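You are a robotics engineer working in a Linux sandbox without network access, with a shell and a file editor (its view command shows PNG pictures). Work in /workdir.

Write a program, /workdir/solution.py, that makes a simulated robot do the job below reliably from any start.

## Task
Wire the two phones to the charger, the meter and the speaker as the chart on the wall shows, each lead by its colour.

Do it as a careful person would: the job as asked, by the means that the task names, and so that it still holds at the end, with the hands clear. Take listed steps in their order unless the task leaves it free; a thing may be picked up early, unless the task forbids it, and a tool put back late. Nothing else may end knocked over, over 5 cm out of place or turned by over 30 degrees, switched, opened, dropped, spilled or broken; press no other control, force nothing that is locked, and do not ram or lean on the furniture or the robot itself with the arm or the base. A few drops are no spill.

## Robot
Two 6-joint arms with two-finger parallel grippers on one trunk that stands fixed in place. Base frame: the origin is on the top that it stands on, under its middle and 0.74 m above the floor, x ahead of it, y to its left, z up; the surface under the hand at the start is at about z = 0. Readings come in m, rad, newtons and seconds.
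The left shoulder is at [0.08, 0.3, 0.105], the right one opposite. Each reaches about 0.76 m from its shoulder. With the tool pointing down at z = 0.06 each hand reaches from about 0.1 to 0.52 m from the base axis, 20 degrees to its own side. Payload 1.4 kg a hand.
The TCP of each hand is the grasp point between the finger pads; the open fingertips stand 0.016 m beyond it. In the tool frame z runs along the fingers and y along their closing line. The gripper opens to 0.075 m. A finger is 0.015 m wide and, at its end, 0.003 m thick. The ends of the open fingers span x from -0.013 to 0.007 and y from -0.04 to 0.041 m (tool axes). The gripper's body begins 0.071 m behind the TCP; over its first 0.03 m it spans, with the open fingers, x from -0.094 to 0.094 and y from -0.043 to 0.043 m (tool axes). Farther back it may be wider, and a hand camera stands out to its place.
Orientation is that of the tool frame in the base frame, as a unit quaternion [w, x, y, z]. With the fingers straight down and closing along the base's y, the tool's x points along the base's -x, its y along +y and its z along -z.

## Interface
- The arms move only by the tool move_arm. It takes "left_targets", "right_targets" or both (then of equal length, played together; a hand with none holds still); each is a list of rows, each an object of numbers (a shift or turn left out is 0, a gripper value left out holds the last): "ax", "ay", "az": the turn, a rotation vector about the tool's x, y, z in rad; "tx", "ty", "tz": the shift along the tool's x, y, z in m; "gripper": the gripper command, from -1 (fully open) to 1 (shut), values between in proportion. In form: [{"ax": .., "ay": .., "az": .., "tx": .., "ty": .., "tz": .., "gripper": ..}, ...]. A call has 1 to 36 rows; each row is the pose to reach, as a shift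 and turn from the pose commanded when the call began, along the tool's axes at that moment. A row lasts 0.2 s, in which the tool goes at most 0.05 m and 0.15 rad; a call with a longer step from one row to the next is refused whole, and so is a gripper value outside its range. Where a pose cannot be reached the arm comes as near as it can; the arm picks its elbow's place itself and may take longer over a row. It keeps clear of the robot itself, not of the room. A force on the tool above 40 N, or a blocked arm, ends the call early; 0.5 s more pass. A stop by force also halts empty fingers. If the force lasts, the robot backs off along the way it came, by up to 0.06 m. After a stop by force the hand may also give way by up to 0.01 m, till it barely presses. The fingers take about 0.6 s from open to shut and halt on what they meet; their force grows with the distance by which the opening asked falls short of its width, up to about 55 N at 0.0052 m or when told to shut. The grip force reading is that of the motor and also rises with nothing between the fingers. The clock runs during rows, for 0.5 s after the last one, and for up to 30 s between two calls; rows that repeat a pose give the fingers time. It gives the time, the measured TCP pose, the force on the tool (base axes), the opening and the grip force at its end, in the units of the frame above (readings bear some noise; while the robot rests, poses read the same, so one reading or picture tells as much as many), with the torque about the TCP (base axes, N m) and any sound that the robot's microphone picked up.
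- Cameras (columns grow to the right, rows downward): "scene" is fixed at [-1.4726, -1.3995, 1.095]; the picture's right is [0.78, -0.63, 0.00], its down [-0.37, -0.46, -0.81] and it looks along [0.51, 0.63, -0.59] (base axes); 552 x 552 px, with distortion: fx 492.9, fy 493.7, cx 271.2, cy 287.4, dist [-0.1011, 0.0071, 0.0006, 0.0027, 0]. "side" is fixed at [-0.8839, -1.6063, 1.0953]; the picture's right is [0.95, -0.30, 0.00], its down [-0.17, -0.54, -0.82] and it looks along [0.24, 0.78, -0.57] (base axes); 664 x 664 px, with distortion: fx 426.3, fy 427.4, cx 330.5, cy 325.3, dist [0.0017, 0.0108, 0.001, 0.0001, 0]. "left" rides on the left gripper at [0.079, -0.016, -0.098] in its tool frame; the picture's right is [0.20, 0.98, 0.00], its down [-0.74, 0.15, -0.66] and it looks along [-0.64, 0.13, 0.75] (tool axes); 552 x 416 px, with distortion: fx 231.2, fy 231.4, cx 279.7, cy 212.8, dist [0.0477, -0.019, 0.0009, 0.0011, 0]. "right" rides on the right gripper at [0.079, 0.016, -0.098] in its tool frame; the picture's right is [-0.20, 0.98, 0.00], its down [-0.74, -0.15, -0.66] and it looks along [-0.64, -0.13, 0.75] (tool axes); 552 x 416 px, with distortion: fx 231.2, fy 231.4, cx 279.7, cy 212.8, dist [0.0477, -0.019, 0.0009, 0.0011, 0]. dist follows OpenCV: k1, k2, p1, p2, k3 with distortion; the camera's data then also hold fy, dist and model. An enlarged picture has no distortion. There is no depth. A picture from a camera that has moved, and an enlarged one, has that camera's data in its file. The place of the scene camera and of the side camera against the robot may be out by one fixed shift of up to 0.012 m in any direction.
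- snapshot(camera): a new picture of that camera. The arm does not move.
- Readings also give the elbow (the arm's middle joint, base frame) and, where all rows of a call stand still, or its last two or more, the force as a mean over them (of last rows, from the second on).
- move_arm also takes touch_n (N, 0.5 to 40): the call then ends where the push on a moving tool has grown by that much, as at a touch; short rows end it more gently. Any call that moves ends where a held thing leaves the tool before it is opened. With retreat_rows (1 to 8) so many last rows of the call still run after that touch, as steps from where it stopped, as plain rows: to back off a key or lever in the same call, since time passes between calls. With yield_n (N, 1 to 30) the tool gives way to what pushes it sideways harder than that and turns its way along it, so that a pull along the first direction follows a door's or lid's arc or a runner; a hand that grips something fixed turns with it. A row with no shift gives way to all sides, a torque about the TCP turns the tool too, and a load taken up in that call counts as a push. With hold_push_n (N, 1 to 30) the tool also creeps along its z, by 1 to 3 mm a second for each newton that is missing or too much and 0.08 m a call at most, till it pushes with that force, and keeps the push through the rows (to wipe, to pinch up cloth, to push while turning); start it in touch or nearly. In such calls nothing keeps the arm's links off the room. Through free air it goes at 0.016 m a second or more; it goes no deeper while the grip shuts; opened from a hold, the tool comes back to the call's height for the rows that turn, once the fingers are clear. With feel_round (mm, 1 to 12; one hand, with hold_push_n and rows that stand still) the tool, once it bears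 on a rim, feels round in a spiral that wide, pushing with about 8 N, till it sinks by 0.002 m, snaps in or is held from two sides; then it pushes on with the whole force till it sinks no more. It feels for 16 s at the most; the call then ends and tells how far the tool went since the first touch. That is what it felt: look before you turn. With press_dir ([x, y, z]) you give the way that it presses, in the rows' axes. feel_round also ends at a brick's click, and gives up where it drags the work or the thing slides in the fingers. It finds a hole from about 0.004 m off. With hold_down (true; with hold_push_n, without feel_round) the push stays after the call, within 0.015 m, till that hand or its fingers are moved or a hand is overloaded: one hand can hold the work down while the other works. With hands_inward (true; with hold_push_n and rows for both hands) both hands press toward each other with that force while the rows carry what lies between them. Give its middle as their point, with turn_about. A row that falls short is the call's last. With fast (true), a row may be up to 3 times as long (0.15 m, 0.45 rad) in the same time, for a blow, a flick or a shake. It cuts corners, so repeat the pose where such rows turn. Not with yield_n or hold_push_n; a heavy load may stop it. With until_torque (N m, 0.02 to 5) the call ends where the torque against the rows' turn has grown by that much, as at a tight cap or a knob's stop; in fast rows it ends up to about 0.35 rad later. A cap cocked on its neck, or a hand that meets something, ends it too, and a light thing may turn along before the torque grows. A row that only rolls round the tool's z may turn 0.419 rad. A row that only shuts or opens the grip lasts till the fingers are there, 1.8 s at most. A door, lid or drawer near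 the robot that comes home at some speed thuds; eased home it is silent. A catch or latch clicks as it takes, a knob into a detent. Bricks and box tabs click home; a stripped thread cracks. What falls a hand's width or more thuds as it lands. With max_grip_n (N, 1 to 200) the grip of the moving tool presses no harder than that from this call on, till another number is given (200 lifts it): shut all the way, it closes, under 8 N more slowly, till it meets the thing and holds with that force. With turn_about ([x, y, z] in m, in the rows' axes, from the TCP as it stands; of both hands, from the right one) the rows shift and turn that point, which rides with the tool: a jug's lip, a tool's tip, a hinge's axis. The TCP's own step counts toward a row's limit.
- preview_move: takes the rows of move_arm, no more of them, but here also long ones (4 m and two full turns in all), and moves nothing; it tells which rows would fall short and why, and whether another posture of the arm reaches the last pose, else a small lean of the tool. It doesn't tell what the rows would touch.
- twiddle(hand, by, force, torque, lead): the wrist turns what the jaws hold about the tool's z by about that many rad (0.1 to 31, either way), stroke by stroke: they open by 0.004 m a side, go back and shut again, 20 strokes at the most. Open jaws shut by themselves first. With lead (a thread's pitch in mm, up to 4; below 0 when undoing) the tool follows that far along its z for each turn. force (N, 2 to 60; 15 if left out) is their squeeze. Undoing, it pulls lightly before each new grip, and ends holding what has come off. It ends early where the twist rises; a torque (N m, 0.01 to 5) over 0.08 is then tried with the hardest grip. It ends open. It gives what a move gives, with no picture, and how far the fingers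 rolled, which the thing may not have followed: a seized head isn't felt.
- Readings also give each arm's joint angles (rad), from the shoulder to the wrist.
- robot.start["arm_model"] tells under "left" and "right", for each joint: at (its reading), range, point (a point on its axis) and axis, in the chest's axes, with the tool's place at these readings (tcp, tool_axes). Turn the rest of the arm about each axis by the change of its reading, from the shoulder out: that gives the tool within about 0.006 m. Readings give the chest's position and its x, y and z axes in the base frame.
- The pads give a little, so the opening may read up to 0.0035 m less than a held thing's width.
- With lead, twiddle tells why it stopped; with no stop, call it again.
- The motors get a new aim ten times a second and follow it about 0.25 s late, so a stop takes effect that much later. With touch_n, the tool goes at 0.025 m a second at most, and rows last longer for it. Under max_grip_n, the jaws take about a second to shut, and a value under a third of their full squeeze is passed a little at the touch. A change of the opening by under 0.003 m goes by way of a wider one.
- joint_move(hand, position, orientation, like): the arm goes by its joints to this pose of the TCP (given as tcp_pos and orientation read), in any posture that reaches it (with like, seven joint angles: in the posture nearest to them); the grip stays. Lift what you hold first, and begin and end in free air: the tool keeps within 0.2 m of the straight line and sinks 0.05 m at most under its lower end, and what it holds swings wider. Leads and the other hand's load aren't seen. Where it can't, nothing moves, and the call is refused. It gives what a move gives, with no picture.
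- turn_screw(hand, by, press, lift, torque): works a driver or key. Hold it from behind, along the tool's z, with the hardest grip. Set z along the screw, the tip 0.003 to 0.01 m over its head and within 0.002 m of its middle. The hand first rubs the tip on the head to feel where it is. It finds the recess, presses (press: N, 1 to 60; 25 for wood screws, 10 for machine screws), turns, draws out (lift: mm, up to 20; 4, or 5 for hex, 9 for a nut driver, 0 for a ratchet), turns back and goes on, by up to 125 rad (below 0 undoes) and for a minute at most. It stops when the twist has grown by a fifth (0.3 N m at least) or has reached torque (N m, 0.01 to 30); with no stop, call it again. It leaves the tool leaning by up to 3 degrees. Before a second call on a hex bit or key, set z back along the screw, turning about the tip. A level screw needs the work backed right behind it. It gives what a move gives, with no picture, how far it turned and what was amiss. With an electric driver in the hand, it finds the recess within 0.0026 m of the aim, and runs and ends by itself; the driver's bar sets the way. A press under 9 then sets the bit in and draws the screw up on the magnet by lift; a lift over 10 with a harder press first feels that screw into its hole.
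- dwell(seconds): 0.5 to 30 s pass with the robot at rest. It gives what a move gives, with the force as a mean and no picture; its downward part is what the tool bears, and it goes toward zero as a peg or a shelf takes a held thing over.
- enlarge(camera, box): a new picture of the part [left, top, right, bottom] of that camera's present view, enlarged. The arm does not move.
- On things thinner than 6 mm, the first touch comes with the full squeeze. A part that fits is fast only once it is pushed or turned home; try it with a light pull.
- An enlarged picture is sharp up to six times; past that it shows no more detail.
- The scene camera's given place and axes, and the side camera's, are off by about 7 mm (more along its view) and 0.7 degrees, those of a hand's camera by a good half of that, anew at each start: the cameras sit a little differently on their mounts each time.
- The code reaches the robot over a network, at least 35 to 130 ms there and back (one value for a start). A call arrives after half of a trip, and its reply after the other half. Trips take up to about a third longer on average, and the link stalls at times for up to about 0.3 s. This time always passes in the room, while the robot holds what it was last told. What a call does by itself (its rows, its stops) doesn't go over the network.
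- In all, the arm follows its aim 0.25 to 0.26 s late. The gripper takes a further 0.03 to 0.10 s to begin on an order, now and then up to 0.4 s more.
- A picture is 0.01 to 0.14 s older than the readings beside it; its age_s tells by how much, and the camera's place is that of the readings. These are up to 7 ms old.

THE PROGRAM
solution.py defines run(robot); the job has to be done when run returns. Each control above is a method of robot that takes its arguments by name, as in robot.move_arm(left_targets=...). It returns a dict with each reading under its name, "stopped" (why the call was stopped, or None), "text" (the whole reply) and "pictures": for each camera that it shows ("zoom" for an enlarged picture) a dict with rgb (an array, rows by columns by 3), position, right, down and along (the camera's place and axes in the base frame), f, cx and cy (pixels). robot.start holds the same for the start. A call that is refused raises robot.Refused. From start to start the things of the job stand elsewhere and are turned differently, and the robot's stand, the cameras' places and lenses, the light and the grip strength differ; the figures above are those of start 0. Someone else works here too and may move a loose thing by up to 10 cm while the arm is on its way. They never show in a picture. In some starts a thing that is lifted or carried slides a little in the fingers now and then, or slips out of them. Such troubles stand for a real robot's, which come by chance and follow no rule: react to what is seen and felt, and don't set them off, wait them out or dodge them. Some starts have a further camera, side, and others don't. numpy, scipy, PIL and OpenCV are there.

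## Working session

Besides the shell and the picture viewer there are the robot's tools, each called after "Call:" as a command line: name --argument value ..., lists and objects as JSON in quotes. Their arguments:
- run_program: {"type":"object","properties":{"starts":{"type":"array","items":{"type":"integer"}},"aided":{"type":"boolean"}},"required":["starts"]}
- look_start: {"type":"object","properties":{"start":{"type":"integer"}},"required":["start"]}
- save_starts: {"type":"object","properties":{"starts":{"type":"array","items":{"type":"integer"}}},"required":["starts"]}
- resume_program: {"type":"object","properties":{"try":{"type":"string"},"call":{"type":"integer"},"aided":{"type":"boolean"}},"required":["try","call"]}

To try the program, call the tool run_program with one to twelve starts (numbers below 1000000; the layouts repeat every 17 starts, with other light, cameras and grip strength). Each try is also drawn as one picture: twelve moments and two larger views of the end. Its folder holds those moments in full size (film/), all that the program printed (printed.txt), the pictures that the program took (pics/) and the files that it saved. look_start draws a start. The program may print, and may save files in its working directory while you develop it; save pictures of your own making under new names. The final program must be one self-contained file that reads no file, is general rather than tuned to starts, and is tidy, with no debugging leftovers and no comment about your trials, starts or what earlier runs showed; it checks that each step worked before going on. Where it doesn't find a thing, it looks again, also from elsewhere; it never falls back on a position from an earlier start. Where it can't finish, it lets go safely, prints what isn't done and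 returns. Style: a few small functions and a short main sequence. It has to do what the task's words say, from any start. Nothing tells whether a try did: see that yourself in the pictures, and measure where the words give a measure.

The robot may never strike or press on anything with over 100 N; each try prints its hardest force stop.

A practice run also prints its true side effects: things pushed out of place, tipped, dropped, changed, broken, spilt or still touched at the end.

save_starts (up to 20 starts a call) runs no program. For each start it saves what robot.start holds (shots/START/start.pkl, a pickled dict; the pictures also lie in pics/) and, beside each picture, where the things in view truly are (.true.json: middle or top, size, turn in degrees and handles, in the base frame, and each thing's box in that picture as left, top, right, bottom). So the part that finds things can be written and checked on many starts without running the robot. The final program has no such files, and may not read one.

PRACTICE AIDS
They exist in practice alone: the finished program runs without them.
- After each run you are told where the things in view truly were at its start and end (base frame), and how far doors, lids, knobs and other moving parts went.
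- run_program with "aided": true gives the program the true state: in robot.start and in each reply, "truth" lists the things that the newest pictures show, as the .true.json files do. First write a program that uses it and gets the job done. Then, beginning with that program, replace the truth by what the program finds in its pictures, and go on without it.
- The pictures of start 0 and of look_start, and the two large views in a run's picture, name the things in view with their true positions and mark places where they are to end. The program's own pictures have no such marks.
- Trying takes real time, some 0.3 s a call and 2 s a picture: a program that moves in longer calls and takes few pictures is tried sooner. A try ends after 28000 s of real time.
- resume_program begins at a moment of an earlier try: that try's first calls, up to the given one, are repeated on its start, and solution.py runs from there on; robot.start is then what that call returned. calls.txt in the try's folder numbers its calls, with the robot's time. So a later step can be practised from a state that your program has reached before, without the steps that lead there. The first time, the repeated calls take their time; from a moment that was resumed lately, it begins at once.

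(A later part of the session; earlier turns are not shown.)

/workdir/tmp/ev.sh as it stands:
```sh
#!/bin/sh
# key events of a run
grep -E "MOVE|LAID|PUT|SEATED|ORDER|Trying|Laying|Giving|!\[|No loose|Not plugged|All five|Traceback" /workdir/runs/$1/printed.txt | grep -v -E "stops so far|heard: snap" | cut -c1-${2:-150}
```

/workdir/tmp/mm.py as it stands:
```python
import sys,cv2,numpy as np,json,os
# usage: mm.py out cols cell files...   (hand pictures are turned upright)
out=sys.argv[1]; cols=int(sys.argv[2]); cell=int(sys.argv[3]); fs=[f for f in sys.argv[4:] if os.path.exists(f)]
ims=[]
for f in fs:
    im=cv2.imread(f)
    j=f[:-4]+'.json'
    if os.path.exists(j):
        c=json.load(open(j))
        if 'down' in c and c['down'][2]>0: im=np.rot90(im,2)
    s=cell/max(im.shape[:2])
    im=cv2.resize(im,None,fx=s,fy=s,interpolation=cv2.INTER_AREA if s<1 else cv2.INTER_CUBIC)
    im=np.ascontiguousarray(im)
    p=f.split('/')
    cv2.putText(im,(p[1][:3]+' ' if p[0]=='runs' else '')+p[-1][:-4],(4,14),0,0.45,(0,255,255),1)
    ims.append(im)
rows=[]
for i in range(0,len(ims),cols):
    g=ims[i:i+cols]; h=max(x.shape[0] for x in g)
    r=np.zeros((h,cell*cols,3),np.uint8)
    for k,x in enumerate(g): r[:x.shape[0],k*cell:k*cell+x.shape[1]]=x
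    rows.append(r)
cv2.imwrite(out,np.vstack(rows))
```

```bash
cd /workdir && for s in 38 43 30 49; do echo == $s; sh tmp/ev.sh 030_start$s 150 | grep -v ORDER; done
```

```text
== 38
[43] MOVE orange charger 2 (16, 9) [-78.7 117.4 4.7 | 0.2 1.3 16.0] False left 22 0 cost 0.97 [-100.  390.] 63.6
[50] LAID 1 [-120.  310.]
[54] PUT [-120.  390.    4.] 0 0.0
[70] MOVE black speaker AUX (10, 10) [-172.5 196.8 4.7 | 0.2 0.7 9.4] False left 22 0 cost 0.94 [  0. 155.] 122.7
[77] LAID 1 [-120.   70.]
[81] PUT [-120.  150.    4.] 0 0.0
[89] MOVE black white phone jack (10, 10) [-116.7 84.7 5.7 | 0.7 -0.4 -21.5] True left 40 0 cost 0.13 None 161.0
[117] SEATED white phone jack
[122] MOVE black speaker AUX (10, 10) [-73.1 177.5 4.1 | 0.1 -2.1 19.5] True left 40 0 cost 0.13 None 201.4
[150] SEATED speaker AUX
[164] MOVE red speaker 5 V (11, 11) [-113.0 -8.0 6.5 | -0.1 4.2 -0.3] False left 22 0 cost 1.11 [  0. 195.] 258.1
[171] LAID 1 [-110.  130.]
[175] PUT [-120.  220.    4.] 0 0.019
[183] MOVE red speaker 5 V (11, 11) [-105.6 220.6 5.0 | -0.1 0.6 -2.3] True left 40 0 cost 0.13 None 298.5
[213] SEATED speaker 5 V
[218] MOVE red charger 5 V (11, 11) [-95.3 102.3 4.5 | 1.2 4.0 -32.8] True left 40 0 cost 0.03 None 340.5
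[246] SEATED charger 5 V
[259] MOVE blue white phone USB (13, 8) [-150.3 -157.8 2.8 | 0.3 0.7 -3.7] False left 22 0 cost 1.56 [ 0. 70.] 388.9
[267] LAID 1 [-120.  -10.]
[271] PUT [-180.   40.    4.] 0 0.071
[279] MOVE blue white phone USB (13, 8) [-131.1 34.4 4.3 | -9.8 2.6 2.3] True left 40 0 cost 0.03 None 439.4
[313] SEATED white phone USB
[318] MOVE blue charger 1 (16, 9) [-121.2 -36.9 2.9 | 2.2 -1.5 -90.8] True left 40 0 cost 0.10 None 487.8
[348] SEATED charger 1
[361] MOVE purple pink phone USB (13, 8) [-57.5 -175.1 4.7 | -1.3 1.2 11.3] False right 22 0 cost 1.65 [   0. -263.] 547.0
[368] LAID -1 [-130.  -90.]
[372] PUT [-100. -240.    4.] 0 0.076
[380] MOVE purple meter OUT (16, 9) [-115.3 -93.8 4.0 | -0.6 1.3 40.0] True right 40 0 cost 0.10 None 590.4
[406] SEATED meter OUT
[411] MOVE purple pink phone USB (13, 8) [-67.3 -262.0 3.1 | 0.2 0.4 -20.1] True right 40 0 cost 0.13 None 632.2
[441] SEATED pink phone USB
[454] MOVE orange meter IN (13, 8) [-110.6 317.3 4.5 | -0.2 0.3 -21.1] False left 22 0 cost 1.51 [   0. -146.] 684.2
[461] LAID -1 [-120.  -70.]
[465] PUT [-120. -140.    4.] 0 0.015
[473] MOVE orange charger 2 (16, 9) [-109.9 -91.4 4.4 | -0.3 0.5 14.6] True left 40 0 cost 0.10 None 729.6
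[505] SEATED charger 2
[511] MOVE orange meter IN (13, 8) [-69.6 -162.8 3.8 | 0.5 2.2 -22.1] True right 40 0 cost 0.13 None 780.0
[543] SEATED meter IN
All five leads are plugged in.
== 43
[43] MOVE orange meter IN (13, 8) [-34.9 50.6 3.5 | -1.3 0.2 16.9] False left 22 0 cost 0.89 [-100.  310.] 62.9
[50] LAID -1 [-120.  390.]
[54] PUT [-120.  310.    4.] 0 0.0
[70] MOVE black speaker AUX (10, 10) [-136.5 236.2 4.7 | 4.1 0.9 37.0] False left 22 0 cost 0.93 [  0. 155.] 115.5
[77] LAID 1 [-120.   80.]
[81] PUT [-120.  160.    4.] 0 0.0
[89] MOVE black speaker AUX (10, 10) [-105.3 159.3 5.2 | -2.1 -1.7 -12.0] True left 40 0 cost 0.13 None 154.5
[113] SEATED speaker AUX
[118] MOVE black white phone jack (10, 10) [-98.4 66.7 5.2 | 0.1 -1.5 -36.0] True left 40 0 cost 0.13 None 189.8
[142] SEATED white phone jack
[156] MOVE red speaker 5 V (11, 11) [-56.6 2.9 4.9 | -0.6 0.2 7.2] False left 22 0 cost 1.03 [  0. 195.] 241.2
[163] LAID 1 [-120.   50.]
[167] PUT [-110.  140.    4.] 0 0.073
[175] MOVE red speaker 5 V (11, 11) [-93.1 141.6 4.1 | -0.2 4.3 -5.4] True left 40 0 cost 0.03 None 281.6
[205] SEATED speaker 5 V
[210] MOVE red charger 5 V (11, 11) [-109.5 51.0 4.6 | 0.5 0.1 -45.0] True left 40 0 cost 0.13 None 323.5
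[244] SEATED charger 5 V
[257] MOVE blue charger 1 (16, 9) [-116.9 -323.3 3.5 | 0.6 -0.1 -5.7] False right 22 0 cost 1.07 [  0. -40.] 381.4
[264] LAID -1 [-140.   10.]
[268] PUT [-120.  -70.    4.] 0 0.011
[277] MOVE blue white phone USB (13, 8) [-140.2 19.6 3.2 | -2.1 1.2 35.3] True left 40 0 cost 0.03 None 427.3
[301] SEATED white phone USB
[306] MOVE blue charger 1 (16, 9) [-94.5 -76.6 3.9 | 0.9 0.6 -43.5] True left 40 0 cost 0.10 None 463.4
[330] SEATED charger 1
[343] MOVE purple pink phone USB (13, 8) [-97.0 -178.3 3.3 | -1.1 0.1 -16.7] False right 22 0 cost 1.10 [   0. -263.] 509.8
[350] LAID -1 [-120. -210.]
[354] PUT [-120. -290.    4.] 0 0.0
[362] MOVE purple meter OUT (16, 9) [-119.4 -216.6 3.6 | -0.5 0.7 22.3] True right 40 0 cost 0.10 None 550.7
[388] SEATED meter OUT
[393] MOVE purple pink phone USB (13, 8) [-92.8 -301.5 3.6 | 1.0 0.4 -37.7] True right 40 0 cost 0.13 None 589.2
[417] SEATED pink phone USB
[430] MOVE orange meter IN (13, 8) [-103.3 309.1 4.2 | 0.2 0.5 7.1] False left 22 0 cost 1.05 [   0. -146.] 633.6
[437] LAID -1 [-120.  -80.]
[441] PUT [-120. -140.    4.] 0 0.024
[449] MOVE orange charger 2 (16, 9) [-107.6 -95.1 3.8 | -0.2 0.5 13.7] True left 40 0 cost 0.10 None 677.2
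[481] SEATED charger 2
[486] MOVE orange meter IN (13, 8) [-68.8 -160.2 3.6 | 0.5 1.1 -22.0] True left 40 0 cost 0.13 None 719.0
[512] SEATED meter IN
All five leads are plugged in.
== 30
  ![1] head pan, tilt: [0.026, 0.838]
  ![3] head pan, tilt: [0.026, 0.838]
  ![5] head pan, tilt: [0.026, 0.838]
  ![7] head pan, tilt: [0.026, 0.838]
  ![9] head pan, tilt: [0.026, 0.838]
  ![11] head pan, tilt: [0.026, 0.838]
  ![13] head pan, tilt: [0.026, 0.838]
  ![15] head pan, tilt: [0.026, 0.838]
  ![16] head pan, tilt: [0.026, 0.838]
  ![18] head pan, tilt: [0.026, 0.838]
  ![20] head pan, tilt: [0.026, 0.838]
  ![22] head pan, tilt: [0.026, 0.838]
  ![24] head pan, tilt: [0.026, 0.838]
  ![26] head pan, tilt: [0.026, 0.838]
  ![28] head pan, tilt: [0.026, 0.838]
  ![30] head pan, tilt: [0.026, 0.838]
  ![32] head pan, tilt: [0.026, 0.838]
  ![34] head pan, tilt: [0.026, 0.838]
  ![36] head pan, tilt: [0.026, 0.838]
  ![37] head pan, tilt: [0.026, 0.838]
  ![39] head pan, tilt: [0.026, 0.838]
  ![40] head pan, tilt: [0.026, 0.838]
[43] MOVE orange meter IN (13, 8) [-106.8 29.2 3.6 | -1.9 0.8 20.0] False left 22 0 cost 0.94 [-100.  310.] 64.2
  ![44] head pan, tilt: [0.026, 0.838]
  ![46] head pan, tilt: [0.026, 0.838]
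  ![47] head pan, tilt: [0.026, 0.838]
  ![48] head pan, tilt: [0.026, 0.838]
  ![50] head pan, tilt: [0.026, 0.838]
[50] LAID -1 [-120.  390.]
  ![51] head pan, tilt: [0.026, 0.838]
  ![52] head pan, tilt: [0.026, 0.838]
  ![53] head pan, tilt: [0.026, 0.838]
  ![54] head pan, tilt: [0.026, 0.838]
[54] PUT [-120.  310.    4.] 0 0.005
  ![55] head pan, tilt: [0.026, 0.838]
  ![56] head pan, tilt: [0.026, 0.838]
  ![57] head pan, tilt: [0.026, 0.838]
  ![58] head pan, tilt: [0.026, 0.838]
  ![59] head pan, tilt: [0.026, 0.838]
  ![61] head pan, tilt: [0.026, 0.838]
  ![63] head pan, tilt: [0.026, 0.838]
  ![64] head pan, tilt: [0.026, 0.838]
  ![66] head pan, tilt: [0.026, 0.838]
  ![67] head pan, tilt: [0.026, 0.838]
[70] MOVE black white phone jack (10, 10) [-81.4 158.3 4.7 | 0.3 -1.6 -32.7] False left 22 0 cost 0.97 [ 0. 97.] 121.8
  ![71] head pan, tilt: [0.026, 0.838]
  ![73] head pan, tilt: [0.026, 0.838]
  ![74] head pan, tilt: [0.026, 0.838]
  ![75] head pan, tilt: [0.026, 0.838]
  ![77] head pan, tilt: [0.026, 0.838]
[77] LAID -1 [-120.  190.]
  ![78] head pan, tilt: [0.026, 0.838]
  ![79] head pan, tilt: [0.026, 0.838]
  ![80] head pan, tilt: [0.026, 0.838]
  ![81] head pan, tilt: [0.026, 0.838]
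[81] PUT [-170.   50.    4.] 0 0.088
  ![82] head pan, tilt: [0.026, 0.838]
  ![83] head pan, tilt: [0.026, 0.838]
  ![84] head pan, tilt: [0.026, 0.838]
  ![85] head pan, tilt: [0.026, 0.838]
  ![86] head pan, tilt: [0.026, 0.838]
[89] MOVE black white phone jack (10, 10) [-119.5 168.2 5.1 | -1.6 -0.7 16.5] False left 22 0 cost 0.97 [ 0. 97.] 166.0
  ![90] head pan, tilt: [0.026, 0.838]
  ![92] head pan, tilt: [0.026, 0.838]
  ![93] head pan, tilt: [0.026, 0.838]
  ![94] head pan, tilt: [0.026, 0.838]
  ![96] head pan, tilt: [0.026, 0.838]
[96] LAID -1 [-120.  190.]
  ![97] head pan, tilt: [0.026, 0.838]
  ![98] head pan, tilt: [0.026, 0.838]
  ![99] head pan, tilt: [0.026, 0.838]
  ![100] head pan, tilt: [0.026, 0.838]
[100] PUT [-170.   50.    4.] 0 0.086
  ![101] head pan, tilt: [0.026, 0.838]
  ![102] head pan, tilt: [0.026, 0.838]
  ![103] head pan, tilt: [0.026, 0.838]
  ![104] head pan, tilt: [0.026, 0.838]
  ![105] head pan, tilt: [0.026, 0.838]
[108] MOVE black white phone jack (10, 10) [-157.0 56.0 4.3 | 0.9 1.0 -41.6] True left 40 0 cost 0.13 None 208.6
  ![109] head pan, tilt: [0.026, 0.838]
  ![111] head pan, tilt: [0.026, 0.838]
  ![112] head pan, tilt: [0.026, 0.838]
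  ![113] head pan, tilt: [0.026, 0.838]
  ![115] head pan, tilt: [0.026, 0.838]
  ![116] head pan, tilt: [0.026, 0.838]
  ![118] head pan, tilt: [0.026, 0.838]
  ![120] head pan, tilt: [0.026, 0.838]
  ![122] head pan, tilt: [0.026, 0.838]
  ![124] head pan, tilt: [0.026, 0.838]
  ![126] head pan, tilt: [0.026, 0.838]
  ![128] head pan, tilt: [0.026, 0.838]
  ![130] head pan, tilt: [0.026, 0.838]
  ![132] head pan, tilt: [0.026, 0.838]
  ![134] head pan, tilt: [0.026, 0.838]
  ![136] head pan, tilt: [0.026, 0.838]
[136] SEATED white phone jack
  ![137] head pan, tilt: [0.026, 0.838]
  ![138] head pan, tilt: [0.026, 0.838]
  ![139] head pan, tilt: [0.026, 0.838]
  ![141] head pan, tilt: [0.026, 0.838]
[143] MOVE black speaker AUX (10, 10) [-140.2 174.9 5.0 | -0.9 1.5 83.2] False left 22 0 cost 0.94 None 255.4
  ![144] head pan, tilt: [0.026, 0.838]
  ![146] head pan, tilt: [0.026, 0.838]
  ![147] head pan, tilt: [0.026, 0.838]
  ![148] head pan, tilt: [0.026, 0.838]
  ![150] head pan, tilt: [0.026, 0.838]
[150] PUT [-120.  190.    4.] 0 0.018
  ![151] head pan, tilt: [0.026, 0.838]
  ![152] head pan, tilt: [0.026, 0.838]
  ![153] head pan, tilt: [0.026, 0.838]
  ![154] head pan, tilt: [0.026, 0.838]
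  ![155] head pan, tilt: [0.026, 0.838]
[157] MOVE black speaker AUX (10, 10) [-95.0 204.4 4.9 | -7.3 -3.4 40.8] True left 40 0 cost 0.13 None 280.1
  ![158] head pan, tilt: [0.026, 0.838]
  ![160] head pan, tilt: [0.026, 0.838]
  ![161] head pan, tilt: [0.026, 0.838]
  ![162] head pan, tilt: [0.026, 0.838]
  ![164] head pan, tilt: [0.026, 0.838]
  ![165] head pan, tilt: [0.026, 0.838]
  ![167] head pan, tilt: [0.026, 0.838]
  ![169] head pan, tilt: [0.026, 0.838]
  ![171] head pan, tilt: [0.026, 0.838]
  ![173] head pan, tilt: [0.026, 0.838]
  ![175] head pan, tilt: [0.026, 0.838]
  ![177] head pan, tilt: [0.026, 0.838]
  ![179] head pan, tilt: [0.026, 0.838]
  ![181] head pan, tilt: [0.026, 0.838]
  ![183] head pan, tilt: [0.026, 0.838]
  ![185] head pan, tilt: [0.026, 0.838]
  ![187] head pan, tilt: [0.026, 0.838]
[187] SEATED speaker AUX
  ![188] head pan, tilt: [0.026, 0.838]
  ![189] head pan, tilt: [0.026, 0.838]
  ![190] head pan, tilt: [0.026, 0.838]
  ![192] head pan, tilt: [0.026, 0.838]
  ![194] head pan, tilt: [0.026, 0.838]
  ![195] head pan, tilt: [0.026, 0.838]
  ![197] head pan, tilt: [0.026, 0.838]
[200] MOVE red charger 5 V (11, 11) [-49.7 -37.4 5.2 | 0.5 0.6 -63.5] False left 22 0 cost 1.22 [0. 2.] 331.9
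  ![201] head pan, tilt: [0.026, 0.838]
  ![202] head pan, tilt: [0.026, 0.838]
  ![204] head pan, tilt: [0.026, 0.838]
  ![205] head pan, tilt: [0.026, 0.838]
  ![206] head pan, tilt: [0.026, 0.838]
  ![208] head pan, tilt: [0.026, 0.838]
[208] LAID -1 [-190.   60.]
  ![209] head pan, tilt: [0.026, 0.838]
  ![210] head pan, tilt: [0.026, 0.838]
  ![211] head pan, tilt: [0.026, 0.838]
  ![212] head pan, tilt: [0.026, 0.838]
[212] PUT [-130.  -20.    4.] 0 0.016
  ![213] head pan, tilt: [0.026, 0.838]
  ![214] head pan, tilt: [0.026, 0.838]
  ![215] head pan, tilt: [0.026, 0.838]
  ![216] head pan, tilt: [0.026, 0.838]
  ![217] head pan, tilt: [0.026, 0.838]
[220] MOVE red charger 5 V (11, 11) [-121.2 -15.5 4.5 | -0.1 0.3 9.3] True left 40 0 cost 0.13 None 392.5
  ![221] head pan, tilt: [0.026, 0.838]
  ![223] head pan, tilt: [0.026, 0.838]
  ![224] head pan, tilt: [0.026, 0.838]
  ![225] head pan, tilt: [0.026, 0.838]
  ![227] head pan, tilt: [0.026, 0.838]
  ![228] head pan, tilt: [0.026, 0.838]
  ![230] head pan, tilt: [0.026, 0.838]
  ![232] head pan, tilt: [0.026, 0.838]
  ![234] head pan, tilt: [0.026, 0.838]
  ![236] head pan, tilt: [0.026, 0.838]
  ![238] head pan, tilt: [0.026, 0.838]
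  ![240] head pan, tilt: [0.026, 0.838]
  ![242] head pan, tilt: [0.026, 0.838]
  ![244] head pan, tilt: [0.026, 0.838]
[244] SEATED charger 5 V
  ![245] head pan, tilt: [0.026, 0.838]
  ![246] head pan, tilt: [0.026, 0.838]
  ![247] head pan, tilt: [0.026, 0.838]
[249] MOVE red speaker 5 V (11, 11) [-144.8 75.8 4.2 | -0.7 0.6 46.0] True left 40 0 cost 0.13 None 429.4
  ![250] head pan, tilt: [0.026, 0.838]
  ![252] head pan, tilt: [0.026, 0.838]
  ![253] head pan, tilt: [0.026, 0.838]
  ![254] head pan, tilt: [0.026, 0.838]
  ![256] head pan, tilt: [0.026, 0.838]
  ![257] head pan, tilt: [0.026, 0.838]
  ![259] head pan, tilt: [0.026, 0.838]
  ![261] head pan, tilt: [0.026, 0.838]
  ![263] head pan, tilt: [0.026, 0.838]
  ![265] head pan, tilt: [0.026, 0.838]
  ![267] head pan, tilt: [0.026, 0.838]
  ![269] head pan, tilt: [0.026, 0.838]
  ![271] head pan, tilt: [0.026, 0.838]
  ![273] head pan, tilt: [0.026, 0.838]
[273] SEATED speaker 5 V
  ![274] head pan, tilt: [0.026, 0.838]
  ![275] head pan, tilt: [0.026, 0.838]
  ![276] head pan, tilt: [0.026, 0.838]
  ![278] head pan, tilt: [0.026, 0.838]
  ![280] head pan, tilt: [0.026, 0.838]
  ![281] head pan, tilt: [0.026, 0.838]
  ![283] head pan, tilt: [0.026, 0.838]
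[286] MOVE blue white phone USB (13, 8) [-91.6 -239.6 3.0 | 0.6 -0.0 -13.2] False right 22 0 cost 1.08 [ 0.  53.8] 479.6
  ![287] head pan, tilt: [0.026, 0.838]
  ![289] head pan, tilt: [0.026, 0.838]
  ![290] head pan, tilt: [0.026, 0.838]
  ![291] head pan, tilt: [0.026, 0.838]
  ![293] head pan, tilt: [0.026, 0.838]
[293] LAID 1 [-120.  -30.]
  ![294] head pan, tilt: [0.026, 0.838]
  ![295] head pan, tilt: [0.026, 0.838]
  ![296] head pan, tilt: [0.026, 0.838]
  ![297] head pan, tilt: [0.026, 0.838]
[297] PUT [-160.   20.    4.] 0 0.055
  ![298] head pan, tilt: [0.026, 0.838]
  ![299] head pan, tilt: [0.026, 0.838]
  ![300] head pan, tilt: [0.026, 0.838]
  ![301] head pan, tilt: [0.026, 0.838]
  ![302] head pan, tilt: [0.026, 0.838]
[305] MOVE blue charger 1 (16, 9) [-138.7 -9.6 4.2 | -1.1 1.2 -2.8] True right 40 0 cost -0.00 None 527.0
  ![306] head pan, tilt: [0.026, 0.838]
  ![308] head pan, tilt: [0.026, 0.838]
  ![309] head pan, tilt: [0.026, 0.838]
  ![310] head pan, tilt: [0.026, 0.838]
  ![312] head pan, tilt: [0.026, 0.838]
  ![313] head pan, tilt: [0.026, 0.838]
  ![315] head pan, tilt: [0.026, 0.838]
  ![317] head pan, tilt: [0.026, 0.838]
  ![319] head pan, tilt: [0.026, 0.838]
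  ![321] head pan, tilt: [0.026, 0.838]
  ![323] head pan, tilt: [0.026, 0.838]
  ![325] head pan, tilt: [0.026, 0.838]
  ![327] head pan, tilt: [0.026, 0.838]
  ![329] head pan, tilt: [0.026, 0.838]
  ![331] head pan, tilt: [0.026, 0.838]
[331] SEATED charger 1
  ![332] head pan, tilt: [0.026, 0.838]
  ![333] head pan, tilt: [0.026, 0.838]
  ![334] head pan, tilt: [0.026, 0.838]
  ![335] head pan, tilt: [0.026, 0.838]
[337] MOVE blue white phone USB (13, 8) [-107.8 57.1 4.2 | -3.2 1.2 44.4] True left 40 0 cost 0.03 None 571.8
  ![338] head pan, tilt: [0.026, 0.838]
Trying again: another lead lies across one blue plug
  ![340] head pan, tilt: [0.026, 0.838]
  ![341] head pan, tilt: [0.026, 0.838]
  ![342] head pan, tilt: [0.026, 0.838]
[344] MOVE blue white phone USB (4, 4) [-158.0 7.4 2.0 | 0.0 0.0 40.0] False left 5 0 cost 2.35 None 584.8
  ![345] head pan, tilt: [0.026, 0.838]
  ![347] head pan, tilt: [0.026, 0.838]
  ![348] head pan, tilt: [0.026, 0.838]
  ![349] head pan, tilt: [0.026, 0.838]
[350] PUT [-140.   10.    4.] 40 0.078
  ![351] head pan, tilt: [0.026, 0.838]
  ![352] head pan, tilt: [0.026, 0.838]
  ![353] head pan, tilt: [0.026, 0.838]
  ![354] head pan, tilt: [0.026, 0.838]
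  ![355] head pan, tilt: [0.026, 0.838]
[357] MOVE blue white phone USB (13, 8) [-139.6 38.8 3.3 | -5.8 3.6 65.7] False left 22 0 cost 0.96 None 605.8
  ![358] head pan, tilt: [0.026, 0.838]
  ![360] head pan, tilt: [0.026, 0.838]
  ![361] head pan, tilt: [0.026, 0.838]
  ![362] head pan, tilt: [0.026, 0.838]
  ![364] head pan, tilt: [0.026, 0.838]
[364] PUT [-190.   40.    4.] 0 0.077
  ![365] head pan, tilt: [0.026, 0.838]
  ![366] head pan, tilt: [0.026, 0.838]
  ![367] head pan, tilt: [0.026, 0.838]
  ![368] head pan, tilt: [0.026, 0.838]
  ![369] head pan, tilt: [0.026, 0.838]
[371] MOVE blue white phone USB (13, 8) [-167.6 60.8 3.1 | -10.9 0.9 44.1] True left 40 0 cost 0.03 None 628.9
  ![372] head pan, tilt: [0.026, 0.838]
  ![374] head pan, tilt: [0.026, 0.838]
  ![375] head pan, tilt: [0.026, 0.838]
  ![376] head pan, tilt: [0.026, 0.838]
  ![378] head pan, tilt: [0.026, 0.838]
  ![379] head pan, tilt: [0.026, 0.838]
  ![381] head pan, tilt: [0.026, 0.838]
  ![383] head pan, tilt: [0.026, 0.838]
  ![385] head pan, tilt: [0.026, 0.838]
  ![387] head pan, tilt: [0.026, 0.838]
  ![389] head pan, tilt: [0.026, 0.838]
  ![391] head pan, tilt: [0.026, 0.838]
  ![393] head pan, tilt: [0.026, 0.838]
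  ![395] head pan, tilt: [0.026, 0.838]
  ![397] head pan, tilt: [0.026, 0.838]
[397] SEATED white phone USB
  ![398] head pan, tilt: [0.026, 0.838]
  ![399] head pan, tilt: [0.026, 0.838]
  ![400] head pan, tilt: [0.026, 0.838]
  ![402] head pan, tilt: [0.026, 0.838]
  ![404] head pan, tilt: [0.026, 0.838]
  ![405] head pan, tilt: [0.026, 0.838]
  ![407] head pan, tilt: [0.026, 0.838]
[410] MOVE purple pink phone USB (13, 8) [-52.8 -181.0 4.2 | 0.5 -0.1 0.9] False right 22 0 cost 1.09 [   0. -263.] 680.1
  ![411] head pan, tilt: [0.026, 0.838]
  ![413] head pan, tilt: [0.026, 0.838]
  ![414] head pan, tilt: [0.026, 0.838]
  ![415] head pan, tilt: [0.026, 0.838]
  ![417] head pan, tilt: [0.026, 0.838]
[417] LAID -1 [-120. -180.]
  ![418] head pan, tilt: [0.026, 0.838]
  ![419] head pan, tilt: [0.026, 0.838]
  ![420] head pan, tilt: [0.026, 0.838]
  ![421] head pan, tilt: [0.026, 0.838]
[421] PUT [-120. -260.    4.] 0 0.0
  ![422] head pan, tilt: [0.026, 0.838]
  ![423] head pan, tilt: [0.026, 0.838]
  ![424] head pan, tilt: [0.026, 0.838]
  ![425] head pan, tilt: [0.026, 0.838]
  ![426] head pan, tilt: [0.026, 0.838]
[429] MOVE purple meter OUT (16, 9) [-115.5 -192.0 4.0 | -0.3 0.9 20.8] True right 40 0 cost 0.10 None 721.3
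  ![430] head pan, tilt: [0.026, 0.838]
  ![432] head pan, tilt: [0.026, 0.838]
  ![433] head pan, tilt: [0.026, 0.838]
  ![434] head pan, tilt: [0.026, 0.838]
  ![436] head pan, tilt: [0.026, 0.838]
  ![437] head pan, tilt: [0.026, 0.838]
  ![439] head pan, tilt: [0.026, 0.838]
  ![441] head pan, tilt: [0.026, 0.838]
  ![443] head pan, tilt: [0.026, 0.838]
  ![445] head pan, tilt: [0.026, 0.838]
  ![447] head pan, tilt: [0.026, 0.838]
  ![449] head pan, tilt: [0.026, 0.838]
  ![451] head pan, tilt: [0.026, 0.838]
  ![453] head pan, tilt: [0.026, 0.838]
  ![455] head pan, tilt: [0.026, 0.838]
  ![457] head pan, tilt: [0.026, 0.838]
[457] SEATED meter OUT
  ![458] head pan, tilt: [0.026, 0.838]
  ![459] head pan, tilt: [0.026, 0.838]
  ![460] head pan, tilt: [0.026, 0.838]
[462] MOVE purple pink phone USB (13, 8) [-83.2 -279.1 3.4 | 1.5 0.3 -29.1] True right 40 0 cost 0.13 None 762.6
  ![463] head pan, tilt: [0.026, 0.838]
  ![465] head pan, tilt: [0.026, 0.838]
  ![466] head pan, tilt: [0.026, 0.838]
  ![467] head pan, tilt: [0.026, 0.838]
  ![469] head pan, tilt: [0.026, 0.838]
  ![470] head pan, tilt: [0.026, 0.838]
  ![472] head pan, tilt: [0.026, 0.838]
  ![474] head pan, tilt: [0.026, 0.838]
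  ![476] head pan, tilt: [0.026, 0.838]
  ![478] head pan, tilt: [0.026, 0.838]
  ![480] head pan, tilt: [0.026, 0.838]
  ![482] head pan, tilt: [0.026, 0.838]
  ![484] head pan, tilt: [0.026, 0.838]
  ![486] head pan, tilt: [0.026, 0.838]
  ![488] head pan, tilt: [0.026, 0.838]
  ![490] head pan, tilt: [0.026, 0.838]
  ![492] head pan, tilt: [0.026, 0.838]
  ![494] head pan, tilt: [0.026, 0.838]
  ![496] head pan, tilt: [0.026, 0.838]
[496] SEATED pink phone USB
  ![497] head pan, tilt: [0.026, 0.838]
  ![498] head pan, tilt: [0.026, 0.838]
  ![499] head pan, tilt: [0.026, 0.838]
  ![501] head pan, tilt: [0.026, 0.838]
  ![503] head pan, tilt: [0.026, 0.838]
  ![504] head pan, tilt: [0.026, 0.838]
  ![506] head pan, tilt: [0.026, 0.838]
[509] MOVE orange meter IN (13, 8) [-104.4 308.0 4.5 | -0.7 1.4 13.8] False left 22 0 cost 1.29 [   0. -146.] 823.3
  ![510] head pan, tilt: [0.026, 0.838]
  ![512] head pan, tilt: [0.026, 0.838]
  ![513] head pan, tilt: [0.026, 0.838]
  ![514] head pan, tilt: [0.026, 0.838]
  ![516] head pan, tilt: [0.026, 0.838]
[516] LAID -1 [-120.  -90.]
  ![517] head pan, tilt: [0.026, 0.838]
  ![518] head pan, tilt: [0.026, 0.838]
  ![519] head pan, tilt: [0.026, 0.838]
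  ![520] head pan, tilt: [0.026, 0.838]
[520] PUT [-120. -140.    4.] 0 0.034
  ![521] head pan, tilt: [0.026, 0.838]
  ![522] head pan, tilt: [0.026, 0.838]
  ![523] head pan, tilt: [0.026, 0.838]
  ![524] head pan, tilt: [0.026, 0.838]
  ![525] head pan, tilt: [0.026, 0.838]
[528] MOVE orange charger 2 (16, 9) [-109.9 -112.4 3.9 | -0.3 0.5 12.7] True left 40 0 cost 0.10 None 870.1
  ![529] head pan, tilt: [0.026, 0.838]
  ![531] head pan, tilt: [0.026, 0.838]
  ![532] head pan, tilt: [0.026, 0.838]
  ![533] head pan, tilt: [0.026, 0.838]
  ![535] head pan, tilt: [0.026, 0.838]
  ![536] head pan, tilt: [0.026, 0.838]
  ![538] head pan, tilt: [0.026, 0.838]
  ![540] head pan, tilt: [0.026, 0.838]
  ![542] head pan, tilt: [0.026, 0.838]
  ![544] head pan, tilt: [0.026, 0.838]
  ![546] head pan, tilt: [0.026, 0.838]
  ![548] head pan, tilt: [0.026, 0.838]
  ![550] head pan, tilt: [0.026, 0.838]
  ![552] head pan, tilt: [0.026, 0.838]
  ![554] head pan, tilt: [0.026, 0.838]
[554] SEATED charger 2
  ![555] head pan, tilt: [0.026, 0.838]
  ![556] head pan, tilt: [0.026, 0.838]
  ![557] head pan, tilt: [0.026, 0.838]
  ![558] head pan, tilt: [0.026, 0.838]
[560] MOVE orange meter IN (13, 8) [-64.0 -159.0 3.8 | 0.4 1.2 -19.2] True right 40 0 cost 0.13 None 914.9
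  ![561] head pan, tilt: [0.026, 0.838]
  ![563] head pan, tilt: [0.026, 0.838]
  ![564] head pan, tilt: [0.026, 0.838]
  ![565] head pan, tilt: [0.026, 0.838]
  ![567] head pan, tilt: [0.026, 0.838]
  ![568] head pan, tilt: [0.026, 0.838]
  ![570] head pan, tilt: [0.026, 0.838]
  ![572] head pan, tilt: [0.026, 0.838]
  ![574] head pan, tilt: [0.026, 0.838]
  ![576] head pan, tilt: [0.026, 0.838]
  ![578] head pan, tilt: [0.026, 0.838]
  ![580] head pan, tilt: [0.026, 0.838]
  ![582] head pan, tilt: [0.026, 0.838]
  ![584] head pan, tilt: [0.026, 0.838]
  ![586] head pan, tilt: [0.026, 0.838]
  ![588] head pan, tilt: [0.026, 0.838]
  ![590] head pan, tilt: [0.026, 0.838]
  ![592] head pan, tilt: [0.026, 0.838]
[592] SEATED meter IN
  ![593] head pan, tilt: [0.026, 0.838]
  ![594] head pan, tilt: [0.026, 0.838]
  ![595] head pan, tilt: [0.026, 0.838]
  ![600] head pan, tilt: [0.026, 0.838]
  ![605] head pan, tilt: [0.026, 0.838]
  ![606] head pan, tilt: [0.026, 0.838]
  ![612] head pan, tilt: [0.026, 0.838]
All five leads are plugged in.
== 49
[43] MOVE orange meter IN (13, 8) [-80.9 38.2 3.8 | 0.0 0.7 -21.0] False left 22 0 cost 0.93 [-100.  310.] 63.3
[50] LAID -1 [-120.  390.]
[54] PUT [-120.  310.    4.] 0 0.0
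[85] MOVE black speaker AUX (10, 10) [-90.4 233.2 4.8 | 0.7 -0.1 72.0] False left 22 0 cost 0.96 [  0. 155.] 131.3
Trying again: one black plug is no longer where it was
[106] MOVE black speaker AUX (4, 4) [-108.5 178.3 2.0 | 0.0 0.0 60.0] False left 5 0 cost 2.34 None 154.9
[112] PUT [-120.  230.    4.] 40 0.004
[126] MOVE black speaker AUX (10, 10) [-111.1 236.9 4.7 | -0.3 -1.1 37.3] False left 22 0 cost 0.96 [  0. 155.] 179.7
[133] LAID 1 [-120.   70.]
[137] PUT [-120.  150.    4.] 0 0.0
[145] MOVE black speaker AUX (10, 10) [-103.9 148.7 5.4 | -3.0 0.7 -11.3] True left 40 0 cost 0.13 None 219.4
[173] SEATED speaker AUX
[178] MOVE black white phone jack (10, 10) [-94.7 62.1 5.4 | 1.0 -2.0 -33.6] True left 40 0 cost 0.13 None 260.8
[210] SEATED white phone jack
[223] MOVE red charger 5 V (11, 11) [-97.2 -84.6 4.5 | 0.6 1.4 -10.6] False left 22 0 cost 1.08 [0. 2.] 316.1
[231] LAID -1 [-110.   60.]
[235] PUT [-120.    0.    4.] 0 0.048
[243] MOVE red charger 5 V (11, 11) [-105.5 4.4 4.2 | -0.8 0.3 11.7] False left 22 0 cost 1.10 [0. 2.] 374.6
[250] LAID -1 [-170.   60.]
[254] PUT [-120.  -40.    4.] 0 0.032
[262] MOVE red charger 5 V (11, 11) [-132.3 -63.0 8.0 | 43.7 -10.1 -40.5] False left 22 0 cost 1.12 [0. 2.] 419.4
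Trying again: the fingers do not close on one red plug alone
[275] MOVE red speaker 5 V (11, 11) [-187.3 80.9 3.2 | -1.1 0.4 100.5] False right 22 0 cost 1.29 [ 0.   99.36] 331.8
[283] LAID 1 [-110.   40.]
[287] PUT [-120.  130.    4.] 40 0.09
[296] MOVE red speaker 5 V (11, 11) [-101.9 133.1 4.3 | 5.5 3.6 5.4] True left 40 0 cost 0.03 None 499.5
[322] SEATED speaker 5 V
[327] MOVE red charger 5 V (11, 11) [-176.7 37.5 5.8 | -0.2 4.6 -122.1] True left 40 0 cost 0.13 None 541.5
Laying a plug down again: one red plug has shifted in the fingers
[336] PUT [-80. 270.   4.] 0 0.087
[343] MOVE red charger 5 V (11, 11) [-57.3 287.4 7.8 | 23.1 6.7 32.4] True left 40 0 cost 0.13 None 574.2
[371] SEATED charger 5 V
[384] MOVE blue white phone USB (13, 8) [-50.2 -268.4 3.5 | 1.7 0.7 -29.7] False right 22 0 cost 1.09 [ 0. 70.] 630.0
[391] LAID 1 [-120.  -10.]
[395] PUT [-160.   40.    4.] 0 0.058
[403] MOVE blue charger 1 (16, 9) [-136.3 5.2 3.1 | 0.2 1.5 -5.7] True right 40 0 cost -0.00 None 675.0
[431] SEATED charger 1
[436] MOVE blue white phone USB (13, 8) [-110.8 65.8 3.8 | -3.6 2.1 47.4] True right 40 0 cost 0.03 None 713.7
Trying again: another lead lies across one blue plug
[443] MOVE blue white phone USB (4, 4) [-173.6 3.0 2.0 | 0.0 0.0 50.0] False left 5 0 cost 2.37 None 625.1
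[450] PUT [-130.   10.    4.] 40 0.073
[457] MOVE blue white phone USB (13, 8) [-126.2 54.2 3.3 | -4.2 1.8 55.2] True right 40 0 cost 0.03 None 733.2
Laying a plug down again: one blue plug has shifted in the fingers
[467] PUT [-180.   50.    4.] 0 0.077
[474] MOVE blue white phone USB (13, 8) [-153.1 68.2 3.4 | -4.5 2.6 47.4] True right 40 0 cost 0.03 None 783.1
[504] SEATED white phone USB
[518] MOVE purple pink phone USB (13, 8) [-57.7 -179.9 3.5 | -1.0 0.7 13.3] False right 22 0 cost 0.95 [   0. -263.] 843.7
[525] LAID -1 [-120. -190.]
[529] PUT [-120. -270.    4.] 0 0.0
[537] MOVE purple meter OUT (16, 9) [-112.0 -203.6 3.8 | -0.8 1.1 21.1] True right 40 0 cost 0.10 None 884.4
[563] SEATED meter OUT
[568] MOVE purple pink phone USB (13, 8) [-82.8 -286.1 2.4 | 1.4 -0.1 -31.5] True right 40 0 cost 0.13 None 923.5
[594] SEATED pink phone USB
[610] MOVE orange charger 2 (16, 9) [-115.9 369.5 5.2 | 0.5 1.4 16.9] False left 22 0 cost 1.64 [  0. -82.] 976.4
[617] LAID 1 [-120. -140.]
[621] PUT [-120.  -90.    4.] 0 0.033
[630] MOVE orange charger 2 (16, 9) [-105.0 -90.6 3.8 | 0.2 0.4 -9.7] True right 40 0 cost 0.10 None 1022.9
[656] SEATED charger 2
[661] MOVE orange meter IN (13, 8) [-85.6 -167.5 3.2 | 1.2 0.7 -31.4] True right 40 0 cost 0.13 None 1059.4
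[689] SEATED meter IN
All five leads are plugged in.
```

```bash
cd /workdir && sed -i 's/stops so far|heard: snap/stops so far|heard: snap|head pan/' tmp/ev.sh
F=""; for s in 38 43 30 49; do F="$F $(ls runs/030_start$s/d*_over.jpg | tail -3 | tr '\n' ' ')"; done; python3 tmp/mm.py tmp/m.jpg 3 420 $F
awk '{n=substr($1,2)+0; if($1 ~ /^\[/) cur=n; if(cur>=60&&cur<=128) print}' runs/030_start49/printed.txt | grep -vE "shelf|side" | cut -c1-130; python3 tmp/mm.py tmp/n.jpg 4 345 $(ls runs/030_start49/d0[678]*.jpg | head -16)
```

```text
[65] survey blue [[-62, -260], [-64, -262], [-90, -308]]
[65] survey orange [[-124, 366], [-116, 304]]
[65] survey purple [[-72, -180], [-90, -132], [-86, -134], [-70, -182]]
[65] survey red [[-100, -28], [-98, -30], [-110, -82], [-110, -84], [-100, -28]]
[65] ORDER black {'black': [], 'blue': ['red'], 'orange': ['purple', 'red'], 'purple': ['blue'], 'red': []}
[69]   examine black (10, 10) 0 0 [-99.4 297.4 7.0 | -6.0 -4.3 4.1] 0.38
[69]   examine black (10, 10) 0 22 [-101.2 296.4 8.8 | -4.3 9.1 13.7] 0.62
[69]   examine black (10, 10) 30 5 [-100.8 295.8 8.4 | 25.8 3.2 9.4] 0.56
[69]   examine black (10, 10) -30 5 [-102.0 296.0 9.5 | -29.1 1.9 10.1] 0.42
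[70]   examine black (10, 10) 0 0 [-84.7 238.1 3.4 | -12.6 -5.9 71.9] 0.51
[70]   examine black (10, 10) 0 22 [-88.9 234.5 10.0 | -32.9 4.4 65.2] 0.62
[70]   examine black (10, 10) 30 5 [-86.2 238.6 6.1 | 41.9 31.9 70.6] 0.54
[70]   examine black (10, 10) -30 5 [-87.7 235.9 8.7 | -24.0 -12.5 69.9] 0.44
[71]   examine black (10, 10) 0 0 [-101.3 190.0 6.8 | -0.1 -4.3 63.7] 0.3
[71]   examine black (10, 10) 0 22 [-101.8 189.5 7.4 | -5.7 13.8 55.9] 0.37
[71]   examine black (10, 10) 30 5 [-102.8 188.0 8.7 | 28.4 15.0 61.8] 0.34
[71]   examine black (10, 10) -30 5 [-100.0 192.2 4.3 | -27.0 -2.9 54.4] 0.48
[72]   examine black (10, 10) 0 0 [-165.6 350.3 3.8 | 7.6 3.0 -174.7] 0.41
[72]   examine black (10, 10) 0 22 [-166.0 349.1 5.3 | -29.1 -10.9 174.1] 0.42
[72]   examine black (10, 10) 30 5 [-166.3 349.4 4.6 | -21.4 47.0 165.8] 0.4
[72]   examine black (10, 10) -30 5 [-166.6 347.5 5.4 | 11.0 49.3 -167.2] 0.5
[75]   examine black (10, 10) 0 0 [-100.9 297.3 6.5 | -7.0 -2.9 7.9] 0.55
[75]   examine black (10, 10) 0 22 [-103.2 296.0 8.5 | -3.7 11.5 15.1] 0.58
[75]   examine black (10, 10) 30 5 [-102.2 295.4 7.7 | 26.0 0.4 8.7] 0.49
[75]   examine black (10, 10) -30 5 [-102.2 297.6 5.6 | -32.0 3.9 14.9] 0.68
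[78]   examine black (10, 10) 0 0 [-107.7 354.2 4.1 | 4.3 5.2 1.9] 0.32
[78]   examine black (10, 10) 0 22 [-111.7 357.3 7.2 | 3.8 16.1 18.2] 0.38
[78]   examine black (10, 10) 30 5 [-109.5 356.4 8.9 | 34.5 6.2 16.3] 0.37
[78]   examine black (10, 10) -30 5 [-111.3 354.7 9.0 | -36.7 6.9 18.9] 0.41
[79]   examine black (10, 10) 0 0 [-46.4 159.0 6.3 | 2.4 -5.2 57.3] 0.36
[79]   examine black (10, 10) 0 22 [-48.0 151.9 7.8 | -10.0 13.7 56.2] 0.22
[79]   examine black (10, 10) 30 5 [-48.2 154.4 7.1 | 33.0 29.0 62.5] 0.38
[79]   examine black (10, 10) -30 5 [-47.0 152.8 8.4 | -26.8 -15.0 58.0] 0.24
[80]   examine black (10, 10) 0 0 [-91.6 238.7 7.1 | 1.9 2.9 70.8] 0.61
[80]   examine black (10, 10) 0 22 [-85.2 239.6 9.7 | -6.7 12.1 61.2] 0.3
[80]   examine black (10, 10) 30 5 [-93.0 242.9 10.9 | 16.1 14.7 67.1] 0.59
[80]   examine black (10, 10) -30 5 [-83.8 240.7 6.6 | -30.1 -14.9 66.9] 0.32
[83]   examine black (10, 10) 0 0 [-102.2 189.0 4.8 | -2.5 0.1 62.3] 0.37
[83]   examine black (10, 10) 0 22 [-103.9 187.2 5.4 | -11.1 19.9 56.6] 0.42
[83]   examine black (10, 10) 30 5 [-102.1 186.3 7.4 | 27.9 17.5 60.7] 0.31
[83]   examine black (10, 10) -30 5 [-102.7 185.8 7.1 | -30.9 -14.7 60.6] 0.36
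[84]   examine black (10, 10) 0 0 [-90.4 233.2 4.8 | 0.7 -0.1 72.0] 0.99
[85]   examine black (10, 10) 0 0 [-148.4 117.6 4.8 | 3.3 -8.8 -123.7] 0.46
[85]   examine black (10, 10) 0 22 [-147.6 119.4 5.7 | 23.4 7.8 -118.1] 0.52
[85]   examine black (10, 10) 30 5 [-147.7 114.1 5.1 | 24.5 -29.0 -122.5] 0.28
[85]   examine black (10, 10) -30 5 [-144.0 118.2 5.8 | -2.3 40.3 -112.4] 0.26
[85] MOVE black speaker AUX (10, 10) [-90.4 233.2 4.8 | 0.7 -0.1 72.0] False left 22 0 cost 0.96 [  0. 155.] 131.3
[87]   examine black (10, 10) 0 0 [-85.3 239.1 7.7 | 4.7 1.5 62.1] 0.36
[87]   examine black (10, 10) 0 22 [-85.3 240.8 4.2 | -9.4 20.2 63.0] 0.34
[87]   examine black (10, 10) 30 5 [-86.7 239.1 6.8 | 15.4 20.8 64.0] 0.24
[87]   examine black (10, 10) -30 5 [-83.7 241.3 6.3 | -26.8 -11.7 61.6] 0.29
Trying again: one black plug is no longer where it was
[92]   examine black (10, 10) 0 0 [-100.4 297.4 7.2 | -8.7 -4.9 7.6] 0.53
[92]   examine black (10, 10) 0 22 [-102.8 296.0 9.2 | -2.3 12.1 14.8] 0.59
[92]   examine black (10, 10) 30 5 [-101.6 296.0 7.6 | 25.0 5.1 9.7] 0.53
[92]   examine black (10, 10) -30 5 [-104.1 295.6 10.3 | -28.4 4.7 13.4] 0.48
[93]   examine black (10, 10) 0 0 [-100.9 191.5 6.8 | 0.8 -4.0 64.1] 0.31
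[93]   examine black (10, 10) 0 22 [-99.3 188.4 6.0 | -8.3 18.6 50.4] 0.35
[93]   examine black (10, 10) 30 5 [-102.1 190.4 8.3 | 27.7 16.0 61.3] 0.36
[93]   examine black (10, 10) -30 5 [-100.3 192.5 3.8 | -27.5 -6.1 54.5] 0.51
[94]   examine black (10, 10) 0 0 [-90.2 239.8 7.3 | 5.4 -3.6 74.9] 0.54
[94]   examine black (10, 10) 0 22 [-86.2 236.5 8.4 | -10.6 10.0 65.1] 0.46
[94]   examine black (10, 10) 30 5 [-91.0 240.0 8.8 | 32.6 15.7 75.6] 0.57
[94]   examine black (10, 10) -30 5 [-87.5 236.4 6.8 | -26.5 -11.6 71.3] 0.45
[97]   examine black (10, 10) 0 0 [-99.9 298.3 5.2 | -10.4 0.1 9.9] 0.54
[97]   examine black (10, 10) 0 22 [-103.3 296.1 8.6 | -2.7 11.9 14.6] 0.57
[97]   examine black (10, 10) 30 5 [-102.3 295.7 7.8 | 25.3 0.7 8.7] 0.56
[97]   examine black (10, 10) -30 5 [-102.2 297.6 5.9 | -36.1 3.2 14.3] 0.65
[100]   examine black (10, 10) 0 0 [-90.2 240.5 6.1 | 4.1 3.5 71.3] 0.46
[100]   examine black (10, 10) 0 22 [-84.0 237.6 7.3 | -13.0 13.3 58.8] 0.32
[100]   examine black (10, 10) 30 5 [-92.9 242.6 10.5 | 16.1 15.6 67.5] 0.53
[100]   examine black (10, 10) -30 5 [-84.2 239.7 6.9 | -30.3 -16.3 66.8] 0.25
[101]   examine black (10, 10) 0 0 [-107.2 359.1 3.8 | 5.9 5.5 17.8] 0.36
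[101]   examine black (10, 10) 0 22 [-110.5 352.5 7.3 | 2.0 16.9 6.3] 0.29
[101]   examine black (10, 10) 30 5 [-109.8 355.4 8.9 | 37.7 9.6 13.2] 0.32
[101]   examine black (10, 10) -30 5 [-111.3 354.6 9.2 | -37.8 7.2 19.1] 0.38
[102]   examine black (10, 10) 0 0 [-45.7 158.4 5.6 | 1.7 -2.8 54.8] 0.32
[102]   examine black (10, 10) 0 22 [-47.9 151.8 7.7 | -9.8 14.2 56.5] 0.21
[102]   examine black (10, 10) 30 5 [-47.8 153.7 6.8 | 30.6 28.2 61.9] 0.29
[102]   examine black (10, 10) -30 5 [-47.3 153.1 5.8 | -28.4 -11.5 56.6] 0.25
[105]   examine black (10, 10) 0 0 [-101.3 189.9 6.0 | 2.9 -2.1 58.5] 0.46
[105]   examine black (10, 10) 0 22 [-105.1 185.6 6.7 | -10.3 15.8 57.9] 0.49
[105]   examine black (10, 10) 30 5 [-101.5 187.6 7.0 | 28.3 20.6 59.1] 0.32
[105]   examine black (10, 10) -30 5 [-102.9 185.8 7.1 | -29.7 -14.9 60.6] 0.35
[106]   examine black (10, 10) 0 0 [-90.3 233.3 4.6 | 0.1 0.7 71.6] 0.98
[106] MOVE black speaker AUX (4, 4) [-108.5 178.3 2.0 | 0.0 0.0 60.0] False left 5 0 cost 2.34 None 154.9
[108]  cable ['[-2.7 0.7 0.0 | 0.0 0.0 0.0]', '[21.1 5.3 0.0 | 0.0 0.0 10.0]', '[-27.8 -1.6 0.0 | 0.0 0.0 -20.0]']
[110]  miss [0.3 -1.0 1.8 | 0.0 0.1 0.1] higher 0
[111]  width 3.1 (4, 4) 8.1
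[112] PUT [-120.  230.    4.] 40 0.004
[119]   examine black (10, 10) 0 0 [-111.1 236.9 4.7 | -0.3 -1.1 37.3] 0.99
[120]   examine black (10, 10) 0 0 [-100.3 297.5 5.8 | -3.3 -1.1 2.4] 0.32
[120]   examine black (10, 10) 0 22 [-103.2 296.8 8.7 | -0.4 12.6 14.8] 0.45
[120]   examine black (10, 10) 30 5 [-102.5 296.0 8.3 | 23.7 4.1 9.2] 0.47
[120]   examine black (10, 10) -30 5 [-104.8 296.2 9.9 | -31.3 6.6 15.1] 0.48
[121]   examine black (10, 10) 0 0 [-147.9 202.0 5.2 | -7.0 -3.8 25.6] 0.55
[121]   examine black (10, 10) 0 22 [-149.2 201.4 4.8 | -11.8 20.0 23.7] 0.41
[121]   examine black (10, 10) 30 5 [-148.6 203.2 6.1 | 29.4 12.5 31.1] 0.38
[121]   examine black (10, 10) -30 5 [-147.1 203.5 8.4 | -24.4 -4.1 33.0] 0.42
[122]   examine black (10, 10) 0 0 [-49.6 174.0 6.6 | -0.4 -2.9 30.3] 0.32
[122]   examine black (10, 10) 0 22 [-45.9 176.3 7.3 | -3.2 12.9 21.8] 0.39
[122]   examine black (10, 10) 30 5 [-48.9 175.0 7.7 | 30.4 7.0 29.5] 0.36
[122]   examine black (10, 10) -30 5 [-50.4 174.5 10.1 | -18.9 -8.3 30.0] 0.42
[125]   examine black (10, 10) 0 0 [-100.7 297.7 5.6 | -5.7 0.1 3.6] 0.32
[125]   examine black (10, 10) 0 22 [-103.3 296.2 8.7 | -4.0 10.0 14.4] 0.6
[125]   examine black (10, 10) 30 5 [-102.3 295.9 7.4 | 25.8 1.3 8.9] 0.54
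[125]   examine black (10, 10) -30 5 [-102.7 297.6 6.0 | -34.1 3.4 14.4] 0.68
[126]   examine black (10, 10) 0 0 [-148.5 201.6 6.0 | -1.4 -2.8 26.6] 0.52
[126]   examine black (10, 10) 0 22 [-149.6 201.1 6.1 | -7.4 14.5 25.8] 0.41
[126]   examine black (10, 10) 30 5 [-148.5 203.6 7.9 | 20.5 3.4 34.3] 0.41
[126]   examine black (10, 10) -30 5 [-146.0 202.2 8.2 | -30.8 -5.3 27.0] 0.22
[126] MOVE black speaker AUX (10, 10) [-111.1 236.9 4.7 | -0.3 -1.1 37.3] False left 22 0 cost 0.96 [  0. 155.] 179.7
[128]   examine black (10, 10) 0 0 [-113.0 236.7 5.3 | 0.1 2.1 37.1] 0.99
[128]   covered {'blue': 0.0, 'orange': 0.0, 'purple': 0.0, 'red': 0.0}
[128]   crowded 0.0
```

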